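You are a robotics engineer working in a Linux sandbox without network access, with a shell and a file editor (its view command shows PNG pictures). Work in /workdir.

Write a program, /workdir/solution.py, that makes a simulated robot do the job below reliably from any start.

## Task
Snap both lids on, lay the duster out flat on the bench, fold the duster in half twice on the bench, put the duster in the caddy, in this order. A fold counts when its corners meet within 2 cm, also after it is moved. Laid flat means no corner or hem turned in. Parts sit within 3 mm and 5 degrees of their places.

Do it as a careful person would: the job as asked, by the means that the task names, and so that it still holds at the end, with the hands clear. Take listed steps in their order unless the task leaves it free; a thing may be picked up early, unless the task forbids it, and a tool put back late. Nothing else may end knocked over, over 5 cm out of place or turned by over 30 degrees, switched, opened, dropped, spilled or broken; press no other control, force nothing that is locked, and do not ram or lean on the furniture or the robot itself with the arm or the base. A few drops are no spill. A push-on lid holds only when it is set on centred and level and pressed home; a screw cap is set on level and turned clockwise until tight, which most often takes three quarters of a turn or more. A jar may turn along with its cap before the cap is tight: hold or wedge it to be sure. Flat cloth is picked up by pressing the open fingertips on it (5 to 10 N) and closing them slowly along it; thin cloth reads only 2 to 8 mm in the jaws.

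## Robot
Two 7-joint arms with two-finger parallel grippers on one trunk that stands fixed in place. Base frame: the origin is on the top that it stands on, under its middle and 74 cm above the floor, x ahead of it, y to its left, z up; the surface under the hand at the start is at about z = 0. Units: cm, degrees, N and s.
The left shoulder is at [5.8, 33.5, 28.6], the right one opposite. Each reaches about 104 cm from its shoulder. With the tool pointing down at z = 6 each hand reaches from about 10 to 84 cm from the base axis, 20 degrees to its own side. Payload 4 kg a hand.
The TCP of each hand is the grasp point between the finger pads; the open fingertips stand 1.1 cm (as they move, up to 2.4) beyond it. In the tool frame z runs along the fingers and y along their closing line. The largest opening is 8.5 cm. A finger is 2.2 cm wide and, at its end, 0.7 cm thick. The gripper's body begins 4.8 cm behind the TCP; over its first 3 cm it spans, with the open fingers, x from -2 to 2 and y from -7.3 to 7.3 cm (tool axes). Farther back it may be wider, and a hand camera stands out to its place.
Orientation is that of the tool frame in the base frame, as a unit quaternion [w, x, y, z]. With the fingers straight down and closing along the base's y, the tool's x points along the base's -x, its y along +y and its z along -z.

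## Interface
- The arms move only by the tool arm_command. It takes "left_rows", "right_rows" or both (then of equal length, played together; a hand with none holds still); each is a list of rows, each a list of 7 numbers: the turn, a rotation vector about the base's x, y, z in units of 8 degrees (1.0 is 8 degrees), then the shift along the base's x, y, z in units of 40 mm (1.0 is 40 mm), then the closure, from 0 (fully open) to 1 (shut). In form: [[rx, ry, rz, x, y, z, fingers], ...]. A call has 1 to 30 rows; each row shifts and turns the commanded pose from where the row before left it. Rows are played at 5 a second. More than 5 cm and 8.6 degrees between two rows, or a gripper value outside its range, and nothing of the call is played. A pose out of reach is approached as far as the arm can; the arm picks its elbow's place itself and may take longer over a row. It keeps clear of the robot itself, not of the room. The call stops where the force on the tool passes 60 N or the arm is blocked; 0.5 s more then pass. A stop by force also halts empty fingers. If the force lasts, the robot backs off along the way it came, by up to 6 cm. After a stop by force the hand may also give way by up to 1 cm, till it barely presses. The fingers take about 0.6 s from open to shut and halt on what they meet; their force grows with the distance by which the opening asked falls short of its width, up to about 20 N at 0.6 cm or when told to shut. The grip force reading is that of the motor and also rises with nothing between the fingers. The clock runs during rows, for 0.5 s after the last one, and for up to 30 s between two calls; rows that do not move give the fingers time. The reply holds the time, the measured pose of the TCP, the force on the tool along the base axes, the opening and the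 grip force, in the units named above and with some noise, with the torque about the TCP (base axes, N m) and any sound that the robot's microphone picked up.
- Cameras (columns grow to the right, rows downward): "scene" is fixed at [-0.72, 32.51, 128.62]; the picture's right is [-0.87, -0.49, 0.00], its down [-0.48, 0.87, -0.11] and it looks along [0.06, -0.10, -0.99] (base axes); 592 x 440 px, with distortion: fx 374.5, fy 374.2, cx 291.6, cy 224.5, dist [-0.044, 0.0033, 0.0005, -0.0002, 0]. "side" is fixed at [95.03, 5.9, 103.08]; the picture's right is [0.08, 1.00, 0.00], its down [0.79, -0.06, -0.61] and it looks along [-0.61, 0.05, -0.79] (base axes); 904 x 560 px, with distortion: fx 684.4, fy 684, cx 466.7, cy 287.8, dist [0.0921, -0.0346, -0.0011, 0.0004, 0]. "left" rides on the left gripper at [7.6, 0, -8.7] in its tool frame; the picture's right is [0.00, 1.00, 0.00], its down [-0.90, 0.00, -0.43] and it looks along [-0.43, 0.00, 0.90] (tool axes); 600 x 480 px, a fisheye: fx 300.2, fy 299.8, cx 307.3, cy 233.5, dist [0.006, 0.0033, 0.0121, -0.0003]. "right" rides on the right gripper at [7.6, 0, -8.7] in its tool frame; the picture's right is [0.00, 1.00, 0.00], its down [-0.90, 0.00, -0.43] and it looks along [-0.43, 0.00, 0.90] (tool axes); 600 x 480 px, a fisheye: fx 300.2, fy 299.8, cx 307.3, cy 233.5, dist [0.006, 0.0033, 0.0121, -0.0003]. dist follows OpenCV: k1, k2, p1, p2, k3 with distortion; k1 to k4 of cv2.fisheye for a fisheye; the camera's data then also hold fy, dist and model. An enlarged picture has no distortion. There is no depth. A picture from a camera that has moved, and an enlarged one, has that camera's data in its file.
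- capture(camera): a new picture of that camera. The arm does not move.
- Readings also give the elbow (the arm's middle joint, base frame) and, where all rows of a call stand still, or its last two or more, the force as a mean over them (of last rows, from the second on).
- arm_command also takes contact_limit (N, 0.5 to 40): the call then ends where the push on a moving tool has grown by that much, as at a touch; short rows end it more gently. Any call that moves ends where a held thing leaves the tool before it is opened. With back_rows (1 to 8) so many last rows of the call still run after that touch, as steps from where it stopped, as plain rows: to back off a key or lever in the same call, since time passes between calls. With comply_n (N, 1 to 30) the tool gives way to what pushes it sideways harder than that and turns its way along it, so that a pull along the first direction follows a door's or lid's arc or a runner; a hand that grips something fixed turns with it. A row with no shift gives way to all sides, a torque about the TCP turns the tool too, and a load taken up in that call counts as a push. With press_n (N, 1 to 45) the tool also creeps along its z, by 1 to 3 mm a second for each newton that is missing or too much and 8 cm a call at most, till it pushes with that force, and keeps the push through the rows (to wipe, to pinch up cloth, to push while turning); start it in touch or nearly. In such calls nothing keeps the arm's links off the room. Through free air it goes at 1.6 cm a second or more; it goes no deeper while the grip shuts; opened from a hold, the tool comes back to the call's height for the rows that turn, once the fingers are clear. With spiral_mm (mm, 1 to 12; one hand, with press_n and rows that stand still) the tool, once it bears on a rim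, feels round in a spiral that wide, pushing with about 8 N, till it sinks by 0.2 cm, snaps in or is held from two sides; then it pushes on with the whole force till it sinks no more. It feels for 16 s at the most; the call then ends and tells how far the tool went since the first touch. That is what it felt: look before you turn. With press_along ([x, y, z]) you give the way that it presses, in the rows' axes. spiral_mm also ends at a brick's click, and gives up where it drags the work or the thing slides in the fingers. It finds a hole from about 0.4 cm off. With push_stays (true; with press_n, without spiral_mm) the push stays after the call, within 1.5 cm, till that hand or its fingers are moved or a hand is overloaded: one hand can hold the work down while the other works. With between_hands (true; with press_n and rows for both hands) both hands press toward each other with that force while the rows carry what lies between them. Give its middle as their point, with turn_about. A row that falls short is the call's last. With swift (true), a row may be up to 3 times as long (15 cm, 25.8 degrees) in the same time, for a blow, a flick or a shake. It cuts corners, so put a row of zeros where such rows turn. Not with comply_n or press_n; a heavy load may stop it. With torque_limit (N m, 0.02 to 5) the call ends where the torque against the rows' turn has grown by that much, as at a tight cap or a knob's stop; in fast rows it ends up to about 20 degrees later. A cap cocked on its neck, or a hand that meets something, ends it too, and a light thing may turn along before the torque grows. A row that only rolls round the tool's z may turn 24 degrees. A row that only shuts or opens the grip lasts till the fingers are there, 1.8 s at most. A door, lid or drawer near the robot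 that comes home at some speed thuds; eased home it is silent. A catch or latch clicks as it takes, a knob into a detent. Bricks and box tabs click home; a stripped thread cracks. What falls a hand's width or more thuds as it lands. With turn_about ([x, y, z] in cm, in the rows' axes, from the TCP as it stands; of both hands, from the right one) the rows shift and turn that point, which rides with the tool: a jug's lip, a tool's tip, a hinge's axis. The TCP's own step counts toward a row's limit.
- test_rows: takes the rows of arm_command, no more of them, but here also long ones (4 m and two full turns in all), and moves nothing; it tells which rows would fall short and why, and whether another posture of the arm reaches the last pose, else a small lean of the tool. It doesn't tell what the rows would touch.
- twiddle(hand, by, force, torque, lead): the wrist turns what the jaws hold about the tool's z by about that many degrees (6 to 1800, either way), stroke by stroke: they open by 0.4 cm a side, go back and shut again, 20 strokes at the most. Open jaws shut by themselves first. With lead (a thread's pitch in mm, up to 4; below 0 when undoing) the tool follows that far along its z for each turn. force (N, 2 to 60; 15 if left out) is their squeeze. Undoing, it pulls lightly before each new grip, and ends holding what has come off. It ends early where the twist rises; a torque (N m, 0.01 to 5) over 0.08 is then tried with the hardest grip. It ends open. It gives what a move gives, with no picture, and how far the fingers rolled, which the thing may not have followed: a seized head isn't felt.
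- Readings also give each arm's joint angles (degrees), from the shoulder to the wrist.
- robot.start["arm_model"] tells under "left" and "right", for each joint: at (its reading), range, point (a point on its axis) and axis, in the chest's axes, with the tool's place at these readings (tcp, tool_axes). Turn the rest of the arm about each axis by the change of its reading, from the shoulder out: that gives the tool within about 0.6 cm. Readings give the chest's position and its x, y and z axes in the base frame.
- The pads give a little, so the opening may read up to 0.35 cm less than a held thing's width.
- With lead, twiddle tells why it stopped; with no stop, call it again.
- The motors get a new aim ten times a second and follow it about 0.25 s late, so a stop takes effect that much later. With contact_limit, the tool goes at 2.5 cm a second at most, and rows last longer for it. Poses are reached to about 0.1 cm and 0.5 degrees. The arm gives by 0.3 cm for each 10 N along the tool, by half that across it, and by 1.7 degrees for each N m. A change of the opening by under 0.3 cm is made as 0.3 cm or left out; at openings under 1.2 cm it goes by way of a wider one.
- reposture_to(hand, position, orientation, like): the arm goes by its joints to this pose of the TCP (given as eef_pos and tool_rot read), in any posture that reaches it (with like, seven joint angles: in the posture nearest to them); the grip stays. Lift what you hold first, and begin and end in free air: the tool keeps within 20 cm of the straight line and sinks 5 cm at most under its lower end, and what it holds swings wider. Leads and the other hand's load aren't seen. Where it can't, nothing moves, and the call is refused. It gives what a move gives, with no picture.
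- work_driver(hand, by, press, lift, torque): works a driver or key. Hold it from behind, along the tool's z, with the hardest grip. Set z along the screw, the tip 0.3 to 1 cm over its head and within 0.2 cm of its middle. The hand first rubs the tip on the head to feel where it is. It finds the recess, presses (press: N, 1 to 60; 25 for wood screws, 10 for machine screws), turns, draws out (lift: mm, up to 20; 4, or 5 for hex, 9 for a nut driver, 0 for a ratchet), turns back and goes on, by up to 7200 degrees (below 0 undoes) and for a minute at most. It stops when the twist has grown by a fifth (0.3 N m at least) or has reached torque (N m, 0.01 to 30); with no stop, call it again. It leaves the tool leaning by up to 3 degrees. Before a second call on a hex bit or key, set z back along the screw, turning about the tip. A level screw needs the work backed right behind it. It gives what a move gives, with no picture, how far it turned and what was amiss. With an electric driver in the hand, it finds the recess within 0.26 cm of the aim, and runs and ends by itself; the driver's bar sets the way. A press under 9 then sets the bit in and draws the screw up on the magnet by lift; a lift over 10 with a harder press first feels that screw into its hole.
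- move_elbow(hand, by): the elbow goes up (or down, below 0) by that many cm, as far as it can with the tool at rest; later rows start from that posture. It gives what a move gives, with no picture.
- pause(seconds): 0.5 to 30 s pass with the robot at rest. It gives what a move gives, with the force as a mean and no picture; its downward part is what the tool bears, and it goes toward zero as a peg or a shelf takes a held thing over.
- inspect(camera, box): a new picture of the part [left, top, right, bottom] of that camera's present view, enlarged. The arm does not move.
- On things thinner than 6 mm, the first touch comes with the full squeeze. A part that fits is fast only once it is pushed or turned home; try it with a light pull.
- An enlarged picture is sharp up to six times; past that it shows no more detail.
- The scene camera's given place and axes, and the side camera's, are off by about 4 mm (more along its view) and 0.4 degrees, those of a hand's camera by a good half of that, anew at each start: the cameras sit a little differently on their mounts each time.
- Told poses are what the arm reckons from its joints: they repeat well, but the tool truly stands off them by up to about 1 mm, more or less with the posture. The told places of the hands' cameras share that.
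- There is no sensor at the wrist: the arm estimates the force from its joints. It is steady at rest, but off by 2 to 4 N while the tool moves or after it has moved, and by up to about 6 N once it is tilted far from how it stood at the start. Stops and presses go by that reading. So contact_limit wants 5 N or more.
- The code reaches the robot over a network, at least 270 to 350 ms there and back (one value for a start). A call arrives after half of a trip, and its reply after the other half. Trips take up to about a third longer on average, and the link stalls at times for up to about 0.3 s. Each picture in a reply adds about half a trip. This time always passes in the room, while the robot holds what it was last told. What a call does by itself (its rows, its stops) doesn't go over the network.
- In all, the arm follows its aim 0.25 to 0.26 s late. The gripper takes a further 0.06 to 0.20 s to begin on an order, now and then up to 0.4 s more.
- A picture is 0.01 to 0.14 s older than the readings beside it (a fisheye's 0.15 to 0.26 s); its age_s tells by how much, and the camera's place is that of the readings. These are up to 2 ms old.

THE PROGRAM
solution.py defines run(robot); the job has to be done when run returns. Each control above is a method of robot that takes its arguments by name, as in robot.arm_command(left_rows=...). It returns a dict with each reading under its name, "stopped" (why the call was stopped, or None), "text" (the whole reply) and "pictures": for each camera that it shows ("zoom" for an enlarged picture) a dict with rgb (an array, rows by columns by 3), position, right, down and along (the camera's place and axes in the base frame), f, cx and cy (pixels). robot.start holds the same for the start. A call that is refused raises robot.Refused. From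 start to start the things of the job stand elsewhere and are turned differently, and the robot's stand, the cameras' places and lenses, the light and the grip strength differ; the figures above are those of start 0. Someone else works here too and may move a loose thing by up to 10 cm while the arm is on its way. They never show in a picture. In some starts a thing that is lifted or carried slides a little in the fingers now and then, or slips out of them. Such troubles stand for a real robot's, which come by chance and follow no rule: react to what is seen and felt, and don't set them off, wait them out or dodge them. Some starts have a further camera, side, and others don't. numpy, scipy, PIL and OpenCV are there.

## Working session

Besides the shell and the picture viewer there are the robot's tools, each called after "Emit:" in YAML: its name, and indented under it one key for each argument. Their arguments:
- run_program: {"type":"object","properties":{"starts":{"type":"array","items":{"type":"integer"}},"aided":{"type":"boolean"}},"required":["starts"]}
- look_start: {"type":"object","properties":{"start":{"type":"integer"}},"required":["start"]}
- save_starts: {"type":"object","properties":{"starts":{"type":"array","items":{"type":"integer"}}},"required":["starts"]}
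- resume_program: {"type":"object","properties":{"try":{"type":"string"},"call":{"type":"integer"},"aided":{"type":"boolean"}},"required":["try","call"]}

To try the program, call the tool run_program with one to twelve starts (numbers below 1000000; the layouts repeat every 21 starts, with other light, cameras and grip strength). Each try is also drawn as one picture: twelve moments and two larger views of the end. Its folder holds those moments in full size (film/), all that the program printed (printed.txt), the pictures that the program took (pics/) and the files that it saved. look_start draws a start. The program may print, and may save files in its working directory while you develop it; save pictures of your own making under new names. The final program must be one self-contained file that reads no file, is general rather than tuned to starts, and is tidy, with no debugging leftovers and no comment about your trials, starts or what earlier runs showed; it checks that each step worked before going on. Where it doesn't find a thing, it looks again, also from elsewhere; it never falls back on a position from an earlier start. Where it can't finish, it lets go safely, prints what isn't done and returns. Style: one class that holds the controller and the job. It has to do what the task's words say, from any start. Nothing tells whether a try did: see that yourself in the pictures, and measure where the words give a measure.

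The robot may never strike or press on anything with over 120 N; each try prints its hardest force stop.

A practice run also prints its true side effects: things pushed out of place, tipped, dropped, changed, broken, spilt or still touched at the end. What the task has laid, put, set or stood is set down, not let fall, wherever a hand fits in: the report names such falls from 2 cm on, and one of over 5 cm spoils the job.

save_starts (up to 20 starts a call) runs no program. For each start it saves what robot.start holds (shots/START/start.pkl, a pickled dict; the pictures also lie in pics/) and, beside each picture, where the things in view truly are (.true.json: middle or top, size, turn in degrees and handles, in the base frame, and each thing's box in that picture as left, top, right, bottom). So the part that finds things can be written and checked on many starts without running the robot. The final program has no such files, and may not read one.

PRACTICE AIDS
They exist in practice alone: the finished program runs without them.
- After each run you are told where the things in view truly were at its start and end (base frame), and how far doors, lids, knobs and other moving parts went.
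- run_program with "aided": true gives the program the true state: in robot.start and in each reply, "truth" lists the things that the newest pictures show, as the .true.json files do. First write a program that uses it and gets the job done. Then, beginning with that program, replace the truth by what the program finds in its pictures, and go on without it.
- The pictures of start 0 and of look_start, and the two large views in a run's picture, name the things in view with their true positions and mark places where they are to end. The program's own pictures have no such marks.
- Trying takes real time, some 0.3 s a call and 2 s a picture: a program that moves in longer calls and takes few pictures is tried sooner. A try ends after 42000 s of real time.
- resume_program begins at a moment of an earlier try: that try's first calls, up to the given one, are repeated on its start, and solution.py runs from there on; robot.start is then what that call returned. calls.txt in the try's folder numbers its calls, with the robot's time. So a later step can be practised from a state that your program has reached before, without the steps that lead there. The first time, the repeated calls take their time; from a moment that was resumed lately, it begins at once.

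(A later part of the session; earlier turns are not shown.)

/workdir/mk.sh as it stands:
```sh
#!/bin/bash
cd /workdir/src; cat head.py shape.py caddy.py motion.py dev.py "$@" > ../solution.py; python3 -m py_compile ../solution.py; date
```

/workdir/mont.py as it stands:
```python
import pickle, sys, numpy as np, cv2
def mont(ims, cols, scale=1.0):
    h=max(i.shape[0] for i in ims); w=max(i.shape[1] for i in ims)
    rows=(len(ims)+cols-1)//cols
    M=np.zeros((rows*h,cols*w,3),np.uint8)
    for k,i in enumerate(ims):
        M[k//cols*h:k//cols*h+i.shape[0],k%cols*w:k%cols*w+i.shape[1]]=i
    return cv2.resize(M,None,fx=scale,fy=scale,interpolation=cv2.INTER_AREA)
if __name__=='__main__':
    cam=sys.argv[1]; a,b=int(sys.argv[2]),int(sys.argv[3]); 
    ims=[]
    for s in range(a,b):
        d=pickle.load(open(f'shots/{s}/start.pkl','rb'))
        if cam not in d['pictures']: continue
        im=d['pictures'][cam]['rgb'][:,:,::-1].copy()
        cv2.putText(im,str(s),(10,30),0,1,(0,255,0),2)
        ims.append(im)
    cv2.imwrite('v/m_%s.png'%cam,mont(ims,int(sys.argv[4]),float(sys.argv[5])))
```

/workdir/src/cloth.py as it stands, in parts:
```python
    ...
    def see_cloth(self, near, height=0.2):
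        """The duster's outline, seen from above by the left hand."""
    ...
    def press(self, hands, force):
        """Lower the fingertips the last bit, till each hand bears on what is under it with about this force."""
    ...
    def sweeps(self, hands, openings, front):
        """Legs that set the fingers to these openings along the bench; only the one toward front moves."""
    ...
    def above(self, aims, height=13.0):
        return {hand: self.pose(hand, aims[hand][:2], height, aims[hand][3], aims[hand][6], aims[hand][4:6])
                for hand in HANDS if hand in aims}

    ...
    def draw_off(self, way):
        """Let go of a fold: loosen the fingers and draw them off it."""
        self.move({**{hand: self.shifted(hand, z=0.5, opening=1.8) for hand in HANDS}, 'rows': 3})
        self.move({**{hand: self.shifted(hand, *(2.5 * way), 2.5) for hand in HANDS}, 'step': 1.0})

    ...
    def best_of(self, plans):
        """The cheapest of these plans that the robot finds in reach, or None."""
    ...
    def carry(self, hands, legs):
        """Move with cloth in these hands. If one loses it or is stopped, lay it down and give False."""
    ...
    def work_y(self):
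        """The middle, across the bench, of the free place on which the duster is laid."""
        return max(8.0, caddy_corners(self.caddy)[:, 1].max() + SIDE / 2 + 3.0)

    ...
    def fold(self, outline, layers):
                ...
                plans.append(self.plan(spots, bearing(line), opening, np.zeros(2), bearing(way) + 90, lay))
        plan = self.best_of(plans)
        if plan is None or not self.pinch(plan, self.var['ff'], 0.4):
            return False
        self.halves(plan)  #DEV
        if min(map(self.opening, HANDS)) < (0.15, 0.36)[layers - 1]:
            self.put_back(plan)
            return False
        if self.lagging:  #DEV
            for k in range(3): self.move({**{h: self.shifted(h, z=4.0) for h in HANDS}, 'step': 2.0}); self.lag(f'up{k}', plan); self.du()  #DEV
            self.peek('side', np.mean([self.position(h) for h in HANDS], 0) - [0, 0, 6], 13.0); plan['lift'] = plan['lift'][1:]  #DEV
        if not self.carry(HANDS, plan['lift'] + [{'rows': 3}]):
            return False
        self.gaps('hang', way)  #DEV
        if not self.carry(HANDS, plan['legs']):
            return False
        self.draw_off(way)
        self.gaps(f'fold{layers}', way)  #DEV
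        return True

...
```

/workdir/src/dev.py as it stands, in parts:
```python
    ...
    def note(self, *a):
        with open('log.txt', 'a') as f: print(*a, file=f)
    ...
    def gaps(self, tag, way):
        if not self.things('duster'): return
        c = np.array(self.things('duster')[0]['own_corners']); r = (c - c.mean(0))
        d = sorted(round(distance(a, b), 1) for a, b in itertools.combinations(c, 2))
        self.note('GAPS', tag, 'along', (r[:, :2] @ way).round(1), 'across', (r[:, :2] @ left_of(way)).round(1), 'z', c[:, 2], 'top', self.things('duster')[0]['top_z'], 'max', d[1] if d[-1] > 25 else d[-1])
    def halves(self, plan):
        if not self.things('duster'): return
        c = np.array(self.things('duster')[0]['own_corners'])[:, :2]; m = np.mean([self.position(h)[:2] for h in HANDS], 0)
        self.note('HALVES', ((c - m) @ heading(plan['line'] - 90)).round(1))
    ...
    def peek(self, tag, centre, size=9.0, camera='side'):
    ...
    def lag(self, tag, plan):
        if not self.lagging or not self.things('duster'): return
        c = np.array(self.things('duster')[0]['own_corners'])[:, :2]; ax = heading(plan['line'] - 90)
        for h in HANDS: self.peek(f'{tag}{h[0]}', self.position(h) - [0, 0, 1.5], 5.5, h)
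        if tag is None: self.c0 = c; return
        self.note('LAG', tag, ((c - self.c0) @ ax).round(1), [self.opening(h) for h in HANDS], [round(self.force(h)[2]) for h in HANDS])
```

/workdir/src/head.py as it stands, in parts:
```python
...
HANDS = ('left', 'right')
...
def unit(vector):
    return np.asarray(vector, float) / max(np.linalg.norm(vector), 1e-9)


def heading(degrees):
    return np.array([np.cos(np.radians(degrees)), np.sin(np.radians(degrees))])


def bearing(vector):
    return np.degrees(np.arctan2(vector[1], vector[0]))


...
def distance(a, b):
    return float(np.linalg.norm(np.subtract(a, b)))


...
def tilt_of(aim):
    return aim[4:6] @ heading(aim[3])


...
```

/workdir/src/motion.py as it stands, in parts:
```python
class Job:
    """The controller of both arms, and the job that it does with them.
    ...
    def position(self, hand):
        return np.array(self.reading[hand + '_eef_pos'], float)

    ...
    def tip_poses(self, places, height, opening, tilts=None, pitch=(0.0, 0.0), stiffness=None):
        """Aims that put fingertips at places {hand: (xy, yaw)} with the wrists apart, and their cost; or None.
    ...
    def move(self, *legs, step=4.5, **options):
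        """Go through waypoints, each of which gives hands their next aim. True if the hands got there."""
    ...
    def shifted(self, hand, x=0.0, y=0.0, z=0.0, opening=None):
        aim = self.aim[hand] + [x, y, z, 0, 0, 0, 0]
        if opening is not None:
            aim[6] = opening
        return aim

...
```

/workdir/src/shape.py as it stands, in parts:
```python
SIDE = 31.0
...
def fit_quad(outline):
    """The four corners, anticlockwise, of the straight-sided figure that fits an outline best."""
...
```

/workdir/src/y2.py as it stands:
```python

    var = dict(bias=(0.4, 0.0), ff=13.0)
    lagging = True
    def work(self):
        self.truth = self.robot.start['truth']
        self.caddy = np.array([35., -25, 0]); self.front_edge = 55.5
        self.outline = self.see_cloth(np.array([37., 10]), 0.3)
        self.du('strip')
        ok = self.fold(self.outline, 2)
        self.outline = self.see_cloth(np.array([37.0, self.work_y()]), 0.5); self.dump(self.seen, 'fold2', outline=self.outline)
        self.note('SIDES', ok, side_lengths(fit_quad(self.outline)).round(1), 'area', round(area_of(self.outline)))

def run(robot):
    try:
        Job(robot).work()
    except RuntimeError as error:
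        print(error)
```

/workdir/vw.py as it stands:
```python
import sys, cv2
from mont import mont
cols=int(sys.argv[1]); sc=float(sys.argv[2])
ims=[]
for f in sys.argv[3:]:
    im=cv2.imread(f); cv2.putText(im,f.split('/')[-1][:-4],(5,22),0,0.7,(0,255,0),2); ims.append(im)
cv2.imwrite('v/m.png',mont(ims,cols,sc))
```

View /workdir/v/m.png

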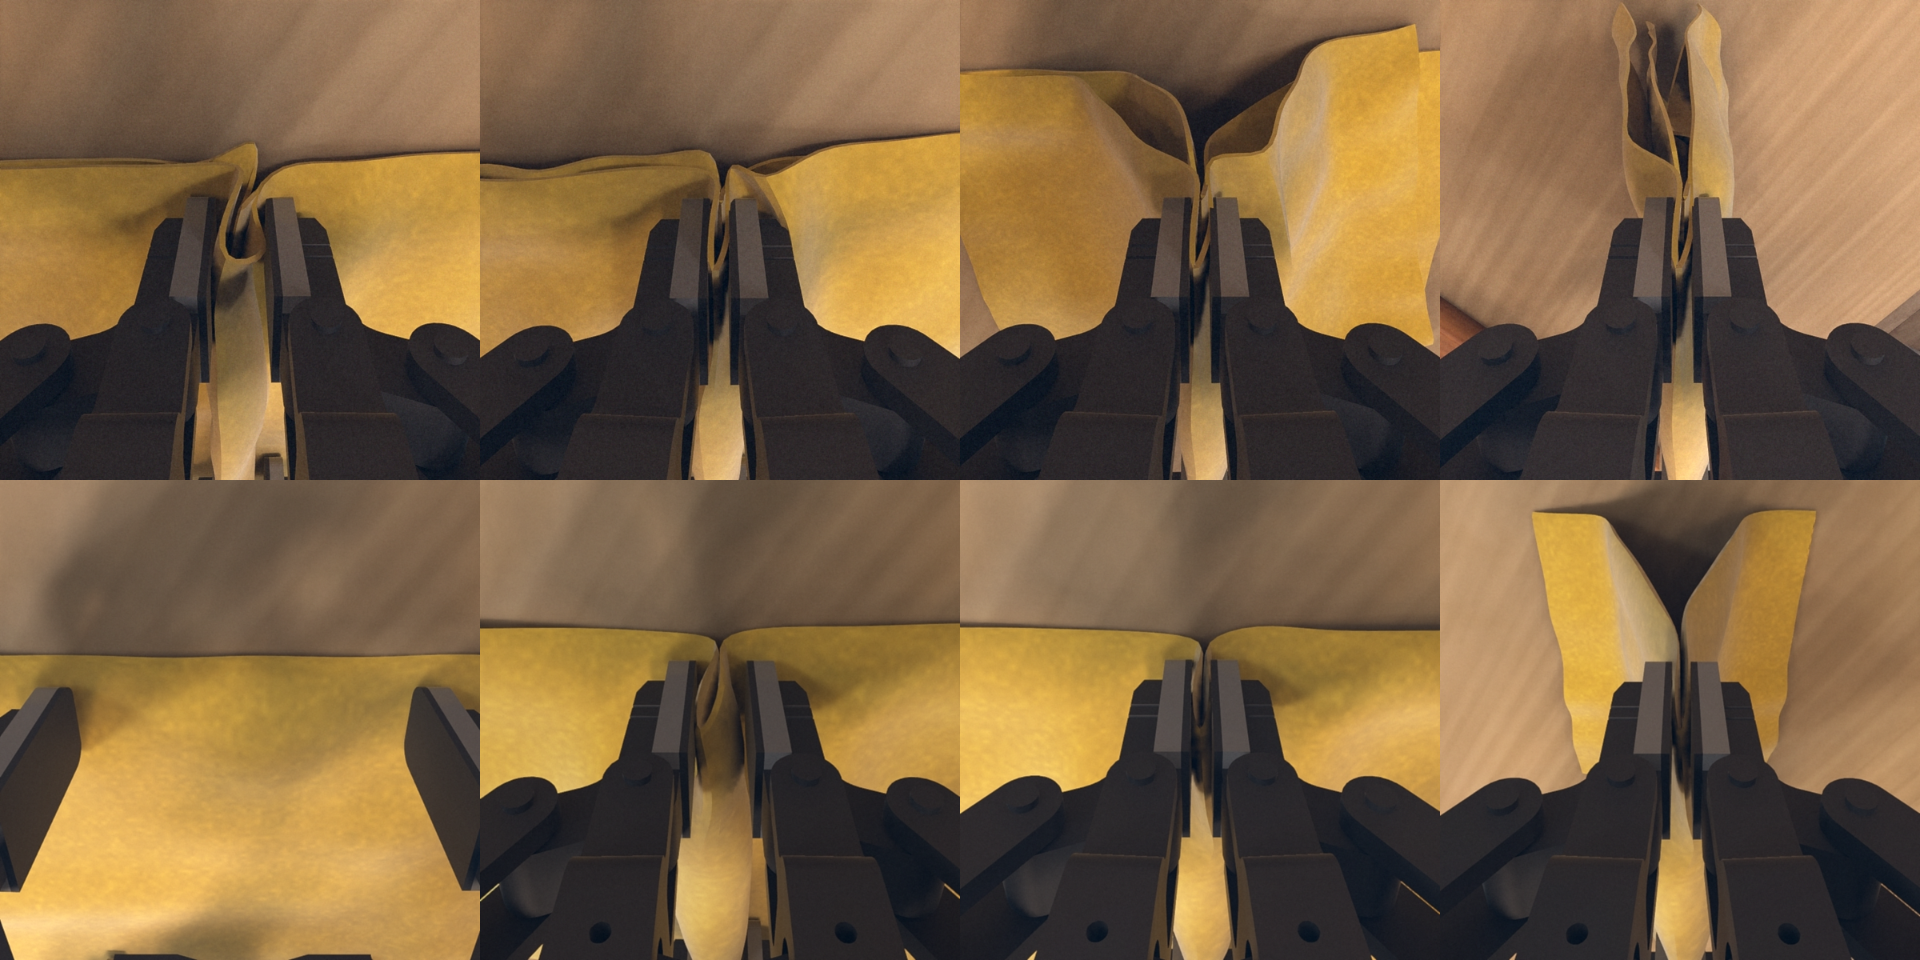

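```bash
cd /workdir && python3 - <<'EOF'
d=open('src/dev.py').read()
d=d.replace("        for h in HANDS: self.peek(f'{tag}{h[0]}', self.position(h) - [0, 0, 1.5], 5.5, h)\n","        if self.lagging == 2 and tag: self.peek(f'{tag}', self.position('left') - [0, 0, 1.5], 4.5, 'left')\n")
open('src/dev.py','w').write(d)
s=open('src/cloth.py').read()
a=s.index("        if self.lagging:  #DEV"); b=s.index("        if not self.carry(HANDS, plan['lift'] + [{'rows': 3}]):")
s=s[:a]+s[b:]
open('src/cloth.py','w').write(s)
open('src/y2.py','w').write('''
    lagging = 2
    def work(self):
        import os
        n = int(os.path.basename(os.getcwd())[:3])
        V = dict(op=8.0, f=8.0, step=0.5, inset=2.0, rin=1.6, ease=0.47, hold=0.0, fine=(), to=1.3, lift=3.0, tl=None)
        V.update(VARS[n]); self.note('VAR', VARS[n])
        self.truth = self.robot.start['truth']
        self.caddy = np.array([35., -25, 0]); self.front_edge = 55.5
        self.outline = outline = self.see_cloth(np.array([37., 10]), 0.3)
        quad = fit_quad(outline)
        middles = (quad + np.roll(quad, -1, 0)) / 2
        way, opening, floor, pitch = heading(0), V['op'], 0.55, 35.0
        lay = {'end': np.array([37.0, self.work_y()]) + 6.5 * way, 'way': way, 'hang': SIDE / 2 + 0.4 - opening / 2, 'drag': 0.0, 'floor': floor, 'pitch': pitch}
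        plans = []
        for left, right in zip(middles, np.roll(middles, 2, 0)):
            line = unit(left - right)
            if distance(left, right) < 0.7 * SIDE:
                spots = {'left': left - V['inset'] * line, 'right': right + V['rin'] * line}
                plans.append(self.plan(spots, bearing(line), opening, np.zeros(2), bearing(way) + 90, lay))
                if plans[-1]: plans[-1]['spots'] = spots
        plan = self.best_of(plans)
        low = plan['low']
        if V['tl'] is not None:
            low = self.tip_poses({h: (plan['spots'][h], plan['yaws'][h]) for h in HANDS}, 0.8, opening, {'left': V['tl'], 'right': -14 - V['tl'] * 1.0})
            self.note('VAR tilts', [round(tilt_of(low[h])) for h in HANDS])
        self.move(self.above(low, 20.0), self.above(low, 9.0), {**low, 'step': 3.0})
        self.press(HANDS, V['f']); self.lag(None, plan)
        legs = self.sweeps(HANDS, [*np.linspace(opening, V['to'], int(np.ceil((opening - V['to']) / V['step'])) + 1)[1:]], plan['front'])
        self.move(*legs, {'rows': 2}); self.lag('gathered', plan)
        if V['ease']:
            self.move({**{h: self.shifted(h, z=V['ease']) for h in HANDS}, 'rows': 2}, {'rows': 1}); self.lag('eased', plan)
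        for o in V['fine']: self.move({h: self.shifted(h, opening=o) for h in HANDS}, {'rows': 1})
        self.move({h: self.shifted(h, opening=V['hold']) for h in HANDS}, {'rows': 2}); self.lag('shut', plan)
        self.move({**{h: self.shifted(h, z=2.0) for h in HANDS}, 'step': 1.0}); self.halves(plan)
        for leg in plan['lift'] + plan['legs']:
            for h in HANDS: leg[h][6] = V['hold']
        for leg in plan['lift']: leg['step'] = V['lift']
        self.move(*plan['lift'], {'rows': 3}); self.gaps('hang', way); self.lag('hang', plan)
        self.move(*plan['legs'])
        self.draw_off(way)
        self.gaps('fold2', way)

VARS = {38: dict(f=5.5), 39: dict(inset=3.5), 40: dict(ease=0, fine=(0.95, 0.6)), 41: dict(ease=1.1, to=1.8)}

def run(robot):
    try:
        Job(robot).work()
    except RuntimeError as error:
        print(error)
''')
open('fl.sh','w').write('''#!/bin/bash
for n in "$@"; do d=$(ls -d runs/${n}_*); echo "$d $(grep -E '^VAR' $d/log.txt | tr '\\n' ' ')"; grep -E '^(LAG [gesl]|HALVES|GAPS|SLIP|SIDES)' $d/log.txt | sed -E 's/GAPS hang along.* z (\\[[^]]*\\]).*/hang z \\1/; s/ z \\[[^]]*\\] top [0-9.]*//; s/^LAG //; s/  +/ /g' | cut -c1-110 | tr '\\n' '|'; echo; done
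''')
EOF
chmod +x fl.sh; ./mk.sh cloth.py y2.py
```

```text
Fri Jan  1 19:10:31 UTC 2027
```

Emit:
resume_program:
  try: "029_start12"
  call: 175
  aided: true

```text
start 12: the program ran to its end; ended at 513 s after 23 calls; force stops 0; side effects: none; picture: runs/038_start12/film.png
truly, at the start (base frame, cm): pot lid middle [39.5, -37.0, 3.0], turned 159.0 degrees; pot lid middle [19.7, -29.4, 3.0], turned 159.0 degrees; duster middle [26.7, 4.8, 2.4], its own corners [[30.7, 8.7, 0.1], [35.9, 2.5, 0.1], [22.3, 7.9, 5.1], [17.0, 8.1, 0.4]], 19% lying open; bench top [16.5, 35.0, 0.0], turned -90.0 degrees; caddy top [34.8, -19.5, 0.6], turned -21.0 degrees; yellow plug middle [35.8, 75.5, 2.1], turned 90.0 degrees; yellow lead middle [45.3, 79.3, 1.7]; yellow plug middle [35.8, 83.0, 2.1], turned 90.0 degrees
truly, at the end (base frame, cm): pot lid middle [39.5, -37.0, 3.0], turned 159.0 degrees; pot lid middle [19.7, -29.4, 3.0], turned 159.0 degrees; duster middle [39.0, 8.9, 0.8], its own corners [[33.8, 15.2, 0.7], [32.6, 15.9, 0.6], [29.8, 15.4, 0.4], [30.5, 16.1, 0.8]], 26% lying open; bench top [16.5, 35.0, 0.0], turned -90.0 degrees; caddy top [34.8, -19.5, 0.6], turned -21.0 degrees; caddy middle [33.5, -22.9, 2.3], turned 159.0 degrees
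```

Emit:
resume_program:
  try: "029_start12"
  call: 175
  aided: true

```text
start 12: the program ran to its end; ended at 513 s after 23 calls; force stops 0; side effects: none; picture: runs/039_start12/film.png
truly, at the start (base frame, cm): pot lid middle [39.5, -37.0, 3.0], turned 159.0 degrees; pot lid middle [19.7, -29.4, 3.0], turned 159.0 degrees; duster middle [26.7, 4.8, 2.4], its own corners [[30.7, 8.7, 0.1], [35.9, 2.5, 0.1], [22.3, 7.9, 5.1], [17.0, 8.1, 0.4]], 19% lying open; bench top [16.5, 35.0, 0.0], turned -90.0 degrees; caddy top [34.8, -19.5, 0.6], turned -21.0 degrees; yellow plug middle [35.8, 75.5, 2.1], turned 90.0 degrees; yellow lead middle [45.3, 79.3, 1.7]; yellow plug middle [35.8, 83.0, 2.1], turned 90.0 degrees
truly, at the end (base frame, cm): pot lid middle [39.5, -37.0, 3.0], turned 159.0 degrees; pot lid middle [19.7, -29.4, 3.0], turned 159.0 degrees; duster middle [38.8, 9.4, 0.8], its own corners [[35.1, 18.3, 0.6], [31.1, 15.2, 0.2], [29.0, 14.5, 0.3], [30.5, 16.3, 0.1]], 28% lying open; bench top [16.5, 35.0, 0.0], turned -90.0 degrees; caddy top [34.8, -19.5, 0.6], turned -21.0 degrees; caddy middle [33.5, -22.9, 2.3], turned 159.0 degrees
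```

Emit:
resume_program:
  try: "029_start12"
  call: 175
  aided: true

```text
start 12: the program ran to its end; ended at 517 s after 22 calls; force stops 0; side effects: none; picture: runs/040_start12/film.png
truly, at the start (base frame, cm): pot lid middle [39.5, -37.0, 3.0], turned 159.0 degrees; pot lid middle [19.7, -29.4, 3.0], turned 159.0 degrees; duster middle [26.7, 4.8, 2.4], its own corners [[30.7, 8.7, 0.1], [35.9, 2.5, 0.1], [22.3, 7.9, 5.1], [17.0, 8.1, 0.4]], 19% lying open; bench top [16.5, 35.0, 0.0], turned -90.0 degrees; caddy top [34.8, -19.5, 0.6], turned -21.0 degrees; yellow plug middle [35.8, 75.5, 2.1], turned 90.0 degrees; yellow lead middle [45.3, 79.3, 1.7]; yellow plug middle [35.8, 83.0, 2.1], turned 90.0 degrees
truly, at the end (base frame, cm): pot lid middle [39.5, -37.0, 3.0], turned 159.0 degrees; pot lid middle [19.7, -29.4, 3.0], turned 159.0 degrees; duster middle [38.3, 9.1, 0.6], its own corners [[33.5, 17.5, 1.1], [30.7, 16.0, 0.1], [30.4, 16.4, 0.3], [30.4, 16.3, 0.8]], 26% lying open; bench top [16.5, 35.0, 0.0], turned -90.0 degrees; caddy top [34.8, -19.5, 0.6], turned -21.0 degrees; caddy middle [33.5, -22.9, 2.3], turned 159.0 degrees
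```

Emit:
resume_program:
  try: "029_start12"
  call: 175
  aided: true

```text
start 12: the program ran to its end; ended at 510 s after 23 calls; force stops 0; side effects: none; picture: runs/041_start12/film.png
truly, at the start (base frame, cm): pot lid middle [39.5, -37.0, 3.0], turned 159.0 degrees; pot lid middle [19.7, -29.4, 3.0], turned 159.0 degrees; duster middle [26.7, 4.8, 2.4], its own corners [[30.7, 8.7, 0.1], [35.9, 2.5, 0.1], [22.3, 7.9, 5.1], [17.0, 8.1, 0.4]], 19% lying open; bench top [16.5, 35.0, 0.0], turned -90.0 degrees; caddy top [34.8, -19.5, 0.6], turned -21.0 degrees; yellow plug middle [35.8, 75.5, 2.1], turned 90.0 degrees; yellow lead middle [45.3, 79.3, 1.7]; yellow plug middle [35.8, 83.0, 2.1], turned 90.0 degrees
truly, at the end (base frame, cm): pot lid middle [39.5, -37.0, 3.0], turned 159.0 degrees; pot lid middle [19.7, -29.4, 3.0], turned 159.0 degrees; duster middle [37.5, 8.9, 0.6], its own corners [[30.9, 15.0, 0.6], [30.0, 15.9, 0.8], [29.4, 15.9, 1.0], [29.7, 16.0, 1.7]], 26% lying open; bench top [16.5, 35.0, 0.0], turned -90.0 degrees; caddy top [34.8, -19.5, 0.6], turned -21.0 degrees; caddy middle [33.5, -22.9, 2.3], turned 159.0 degrees
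```

```bash
cd /workdir; ./fl.sh 038 039 040 041; python3 vw.py 8 0.5 runs/03[89]*/p0*.png runs/04[01]*/p0*.png
```

```text
runs/038_start12 VAR {'f': 5.5} 
gathered [-3. -2.9 3.1 3.3] [1.16, 1.2] [4, 3]|eased [-2.9 -2.7 3.2 3.2] [1.08, 1.12] [-2, -1]|shut [-2.9 -2.7 3.1 3.3] [0.48, 0.36] [-2, 0]|HALVES [ 12. 12.1 -13. -12.5]|hang z [2.9 2.5 1.1 2.6]|GAPS fold2 along [ 2.1 0.9 -1.9 -1.2] across [-0.5 0.2 -0.2 0.5] max 4.0|
runs/039_start12 VAR {'inset': 3.5} 
gathered [-3.7 -3. 3.6 3.6] [1.16, 1.2] [4, 6]|eased [-3.4 -2.7 3.4 3.4] [1.08, 1.12] [-2, 0]|shut [-5.4 -2.7 3.4 3.5] [0.36, 0.36] [-2, 0]|HALVES [ 9.9 12.3 -12.6 -12.4]|hang z [4.5 1.7 1.1 2.7]|GAPS fold2 along [ 3.7 -0.3 -2.4 -0.9] across [ 2.2 -0.9 -1.6 0.2] max 7.2|
runs/040_start12 VAR {'ease': 0, 'fine': (0.95, 0.6)} 
gathered [-4. -3.2 3.6 3.5] [1.08, 1.24] [6, 7]|shut [-4.8 -3.3 3.6 3.7] [0.6, 0.6] [6, 6]|HALVES [ 10.4 11.9 -12.3 -12.2]|hang z [4. 2.4 2.4 2.7]|GAPS fold2 along [ 2.2 -0.6 -0.9 -0.9] across [ 0.9 -0.6 -0.2 -0.2] max 3.4|
runs/041_start12 VAR {'ease': 1.1, 'to': 1.8} 
gathered [-3.1 -3. 3.1 3.2] [1.72, 1.64] [6, 6]|eased [-3.1 -2.9 3.1 3.2] [1.64, 1.88] [-3, 1]|shut [-3. -2.9 3.3 3.3] [0.44, 0.36] [-3, 0]|HALVES [ 12.1 12.2 -12.3 -12.2]|hang z [2.3 1.6 1.5 2. ]|GAPS fold2 along [ 0.9 0. -0.6 -0.3] across [-0.7 0.2 0.2 0.3] max 1.9|
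```

View /workdir/v/m.png

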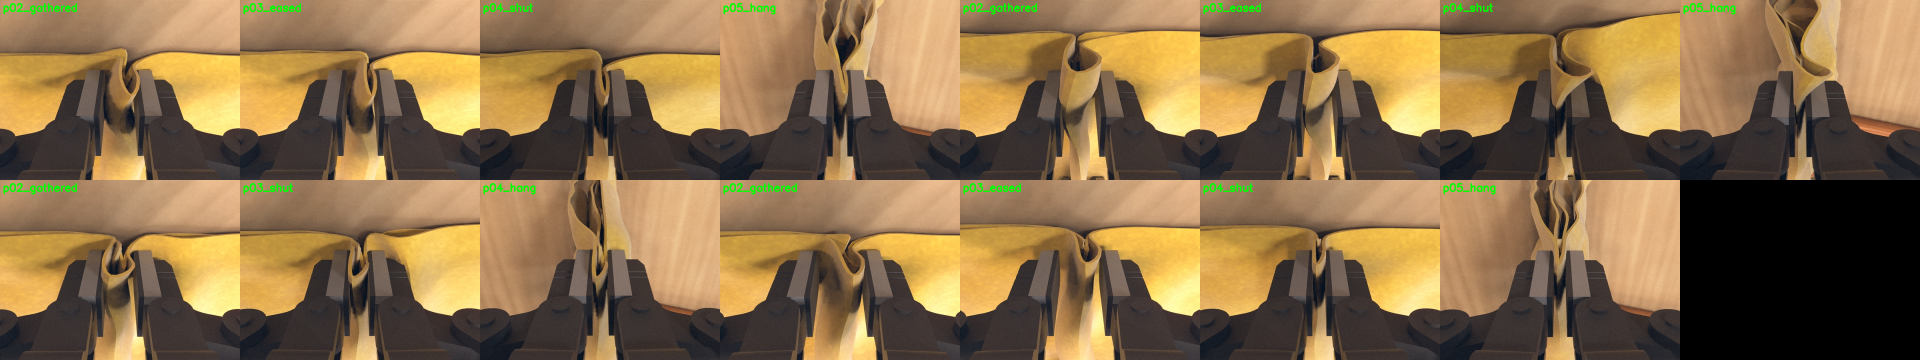

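```bash
cd /workdir && python3 - <<'EOF'
s=open('src/y2.py').read()
s=s.replace("'hang': SIDE / 2 + 0.4 - opening / 2,","'hang': SIDE / 2 + V['ease'] - opening / 2,")
s=s.replace("lagging = 2","lagging = 1")
s=s[:s.index('VARS = {')]+"VARS = {42: dict(ease=1.1, to=1.8), 43: dict(ease=1.1, to=1.8), 44: dict(ease=1.3, to=2.2, f=7), 45: dict(ease=1.3, to=2.2, f=7), 46: dict(ease=1.3, to=2.2, f=7)}\n"+s[s.index('\ndef run(robot)'):]
open('src/y2.py','w').write(s)
EOF
./mk.sh cloth.py y2.py
```

```text
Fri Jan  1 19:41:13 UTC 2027
```

Emit:
resume_program:
  try: "029_start4"
  call: 113
  aided: true

```text
start 4: the program ran to its end; ended at 328 s after 15 calls; force stops 0; side effects: none; picture: runs/042_start4/film.png
truly, at the start (base frame, cm): pot lid middle [38.3, -11.5, 3.0], turned -72.0 degrees; pot lid middle [44.8, -31.7, 3.0], turned -72.0 degrees; duster middle [32.8, 6.6, 1.9], its own corners [[38.2, 8.0, 0.7], [41.5, 0.3, 0.4], [32.2, 10.9, 4.3], [24.5, 13.1, 0.4]], 21% lying open; bench top [16.5, 35.0, 0.0], turned -90.0 degrees; caddy top [27.7, -26.1, 0.6], turned 108.0 degrees; yellow plug middle [35.8, 75.5, 2.1], turned 90.0 degrees; yellow lead middle [45.3, 79.3, 1.7]; caddy middle [31.1, -25.0, 2.3], turned -72.0 degrees; yellow plug middle [35.8, 83.0, 2.1], turned 90.0 degrees; red plug middle [35.8, 87.5, 2.1], turned 90.0 degrees; red lead middle [45.3, 91.2, 1.7]
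truly, at the end (base frame, cm): pot lid middle [38.3, -11.5, 3.0], turned -72.0 degrees; pot lid middle [44.8, -31.7, 3.0], turned -72.0 degrees; duster middle [37.7, 8.5, 0.6], its own corners [[28.9, 15.3, 0.5], [29.4, 14.6, 0.1], [37.5, 15.5, 0.1], [30.9, 15.7, 0.3]], 27% lying open; bench top [16.5, 35.0, 0.0], turned -90.0 degrees; caddy top [27.7, -26.1, 0.6], turned 108.0 degrees; caddy middle [31.1, -25.0, 2.3], turned -72.0 degrees
```

Emit:
resume_program:
  try: "015_start13"
  call: 92
  aided: true

```text
start 13: the program ran to its end; ended at 277 s after 16 calls; force stops 0; side effects: none; picture: runs/043_start13/film.png
truly, at the start (base frame, cm): pot lid middle [38.2, -43.3, 3.0], turned 165.0 degrees; pot lid middle [17.8, -37.7, 3.0], turned 165.0 degrees; duster middle [23.6, -5.3, 2.1], its own corners [[27.3, 0.0, 0.1], [33.7, -6.8, 0.1], [17.6, -1.9, 1.5], [13.8, -1.8, 0.1]], 19% lying open; bench top [16.5, 25.0, 0.0], turned -90.0 degrees; caddy top [31.8, -26.4, 0.6], turned -15.0 degrees; caddy middle [30.9, -29.9, 2.3], turned 165.0 degrees; yellow plug middle [35.8, 65.5, 2.1], turned 90.0 degrees
truly, at the end (base frame, cm): pot lid middle [38.2, -43.3, 3.0], turned 165.0 degrees; pot lid middle [17.8, -37.7, 3.0], turned 165.0 degrees; duster middle [39.0, 8.3, 0.8], its own corners [[30.5, 14.8, 0.2], [30.1, 15.1, 0.3], [33.1, 15.1, 0.1], [31.0, 14.2, 0.1]], 26% lying open; bench top [16.5, 25.0, 0.0], turned -90.0 degrees; caddy top [31.8, -26.4, 0.6], turned -15.0 degrees; caddy middle [30.9, -29.9, 2.3], turned 165.0 degrees
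```

Emit:
resume_program:
  try: "029_start12"
  call: 175
  aided: true

```text
start 12: the program ran to its end; ended at 507 s after 14 calls; force stops 0; side effects: none; picture: runs/044_start12/film.png
truly, at the start (base frame, cm): pot lid middle [39.5, -37.0, 3.0], turned 159.0 degrees; pot lid middle [19.7, -29.4, 3.0], turned 159.0 degrees; duster middle [26.7, 4.8, 2.4], its own corners [[30.7, 8.7, 0.1], [35.9, 2.5, 0.1], [22.3, 7.9, 5.1], [17.0, 8.1, 0.4]], 19% lying open; bench top [16.5, 35.0, 0.0], turned -90.0 degrees; caddy top [34.8, -19.5, 0.6], turned -21.0 degrees; yellow plug middle [35.8, 75.5, 2.1], turned 90.0 degrees; yellow lead middle [45.3, 79.3, 1.7]; yellow plug middle [35.8, 83.0, 2.1], turned 90.0 degrees
truly, at the end (base frame, cm): pot lid middle [39.5, -37.0, 3.0], turned 159.0 degrees; pot lid middle [19.7, -29.4, 3.0], turned 159.0 degrees; duster middle [38.1, 9.1, 0.8], its own corners [[34.8, 17.5, 0.6], [31.9, 16.5, 0.1], [28.3, 14.6, 0.4], [30.1, 16.3, 0.3]], 27% lying open; bench top [16.5, 35.0, 0.0], turned -90.0 degrees; caddy top [34.8, -19.5, 0.6], turned -21.0 degrees; caddy middle [33.5, -22.9, 2.3], turned 159.0 degrees
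```

Emit:
resume_program:
  try: "029_start4"
  call: 113
  aided: true

```text
start 4: the program ran to its end; ended at 327 s after 15 calls; force stops 0; side effects: none; picture: runs/045_start4/film.png
truly, at the start (base frame, cm): pot lid middle [38.3, -11.5, 3.0], turned -72.0 degrees; pot lid middle [44.8, -31.7, 3.0], turned -72.0 degrees; duster middle [32.8, 6.6, 1.9], its own corners [[38.2, 8.0, 0.7], [41.5, 0.3, 0.4], [32.2, 10.9, 4.3], [24.5, 13.1, 0.4]], 21% lying open; bench top [16.5, 35.0, 0.0], turned -90.0 degrees; caddy top [27.7, -26.1, 0.6], turned 108.0 degrees; yellow plug middle [35.8, 75.5, 2.1], turned 90.0 degrees; yellow lead middle [45.3, 79.3, 1.7]; caddy middle [31.1, -25.0, 2.3], turned -72.0 degrees; yellow plug middle [35.8, 83.0, 2.1], turned 90.0 degrees; red plug middle [35.8, 87.5, 2.1], turned 90.0 degrees; red lead middle [45.3, 91.2, 1.7]
truly, at the end (base frame, cm): pot lid middle [38.3, -11.5, 3.0], turned -72.0 degrees; pot lid middle [44.8, -31.7, 3.0], turned -72.0 degrees; duster middle [37.6, 8.6, 0.6], its own corners [[29.0, 15.5, 0.4], [29.3, 14.5, 0.1], [37.2, 15.3, 0.2], [30.7, 15.6, 0.3]], 27% lying open; bench top [16.5, 35.0, 0.0], turned -90.0 degrees; caddy top [27.7, -26.1, 0.6], turned 108.0 degrees; caddy middle [31.1, -25.0, 2.3], turned -72.0 degrees
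```

Emit:
resume_program:
  try: "015_start13"
  call: 92
  aided: true

```text
start 13: the program ran to its end; ended at 286 s after 15 calls; force stops 0; side effects: none; picture: runs/046_start13/film.png
truly, at the start (base frame, cm): pot lid middle [38.2, -43.3, 3.0], turned 165.0 degrees; pot lid middle [17.8, -37.7, 3.0], turned 165.0 degrees; duster middle [23.6, -5.3, 2.1], its own corners [[27.3, 0.0, 0.1], [33.7, -6.8, 0.1], [17.6, -1.9, 1.5], [13.8, -1.8, 0.1]], 19% lying open; bench top [16.5, 25.0, 0.0], turned -90.0 degrees; caddy top [31.8, -26.4, 0.6], turned -15.0 degrees; caddy middle [30.9, -29.9, 2.3], turned 165.0 degrees; yellow plug middle [35.8, 65.5, 2.1], turned 90.0 degrees
truly, at the end (base frame, cm): pot lid middle [38.2, -43.3, 3.0], turned 165.0 degrees; pot lid middle [17.8, -37.7, 3.0], turned 165.0 degrees; duster middle [38.4, 9.0, 0.6], its own corners [[28.6, 15.0, 0.5], [30.2, 16.3, 0.2], [35.7, 17.8, 0.1], [34.4, 17.9, 0.1]], 27% lying open; bench top [16.5, 25.0, 0.0], turned -90.0 degrees; caddy top [31.8, -26.4, 0.6], turned -15.0 degrees; caddy middle [30.9, -29.9, 2.3], turned 165.0 degrees
```

```bash
cd /workdir; ./fl.sh 042 043 044 045 046
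```

```text
runs/042_start4 VAR {'ease': 1.1, 'to': 1.8} 
gathered [ 2.4 -2.3 -3.1 2.8] [1.72, 1.68] [6, 10]|eased [ 2.4 -2. -2.9 2.8] [1.64, 1.64] [-1, 1]|shut [ 2.5 -2. -3.2 2.9] [0.36, 0.36] [-1, 1]|HALVES [-13.2 12.2 11.9 -11.5]|hang z [1.5 1.7 3.6 3.9]|GAPS fold2 along [-2.8 -2.3 5.8 -0.8] across [ 0. -0.7 0.2 0.4] max 8.6|
runs/043_start13 VAR {'ease': 1.1, 'to': 1.8} 
gathered [ 3. 3.2 -3.2 -3.2] [1.72, 1.8] [7, 6]|eased [ 2.9 3.1 -3.3 -3.2] [1.67, 1.76] [-2, -1]|shut [ 3.1 3.3 -3.2 -3.2] [0.4, 0.33] [-2, -1]|HALVES [-12. -11.8 12.2 12. ]|hang z [2.5 2.8 2.7 2.4]|GAPS fold2 along [-0.7 -1.1 1.9 -0.2] across [ 0. 0.3 0.3 -0.6] max 3.0|
runs/044_start12 VAR {'ease': 1.3, 'to': 2.2, 'f': 7} 
gathered [-2.9 -2.9 3. 3. ] [2.04, 2.08] [6, 5]|eased [-2.9 -2.8 2.9 2.9] [1.96, 2.04] [-3, -1]|shut [-3. -2.9 2.8 3.1] [0.4, 0.4] [-3, -1]|HALVES [ 11.8 11.7 -13.1 -12.4]|hang z [4. 3.5 1. 3. ]|GAPS fold2 along [ 3.5 0.6 -3. -1.2] across [ 1.3 0.3 -1.6 0.1] max 7.1|
runs/045_start4 VAR {'ease': 1.3, 'to': 2.2, 'f': 7} 
gathered [ 2.4 -2.3 -3. 2.7] [2.09, 2.09] [4, 10]|eased [ 2.3 -1.9 -2.5 2.6] [2.04, 2.04] [0, 1]|shut [ 2.4 -2. -3.2 2.7] [0.36, 0.36] [0, 1]|HALVES [-13.1 12.4 11.9 -11.6]|hang z [1.7 1.7 3.7 3.9]|GAPS fold2 along [-2.6 -2.2 5.7 -0.9] across [ 0.3 -0.7 0.1 0.4] max 8.2|
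runs/046_start13 VAR {'ease': 1.3, 'to': 2.2, 'f': 7} 
gathered [ 3. 3.1 -3. -3. ] [2.16, 2.09] [5, 5]|eased [ 2.9 3. -3. -2.9] [2.11, 2.09] [-1, -1]|shut [ 2.8 3. -3.5 -3.3] [0.4, 0.4] [-1, -1]|HALVES [-12.6 -12.2 11.7 11.5]|hang z [0.9 2.9 3.6 3.4]|GAPS fold2 along [-3.6 -2. 3.5 2.2] across [-1.8 -0.4 1.1 1.1] max 7.6|
```

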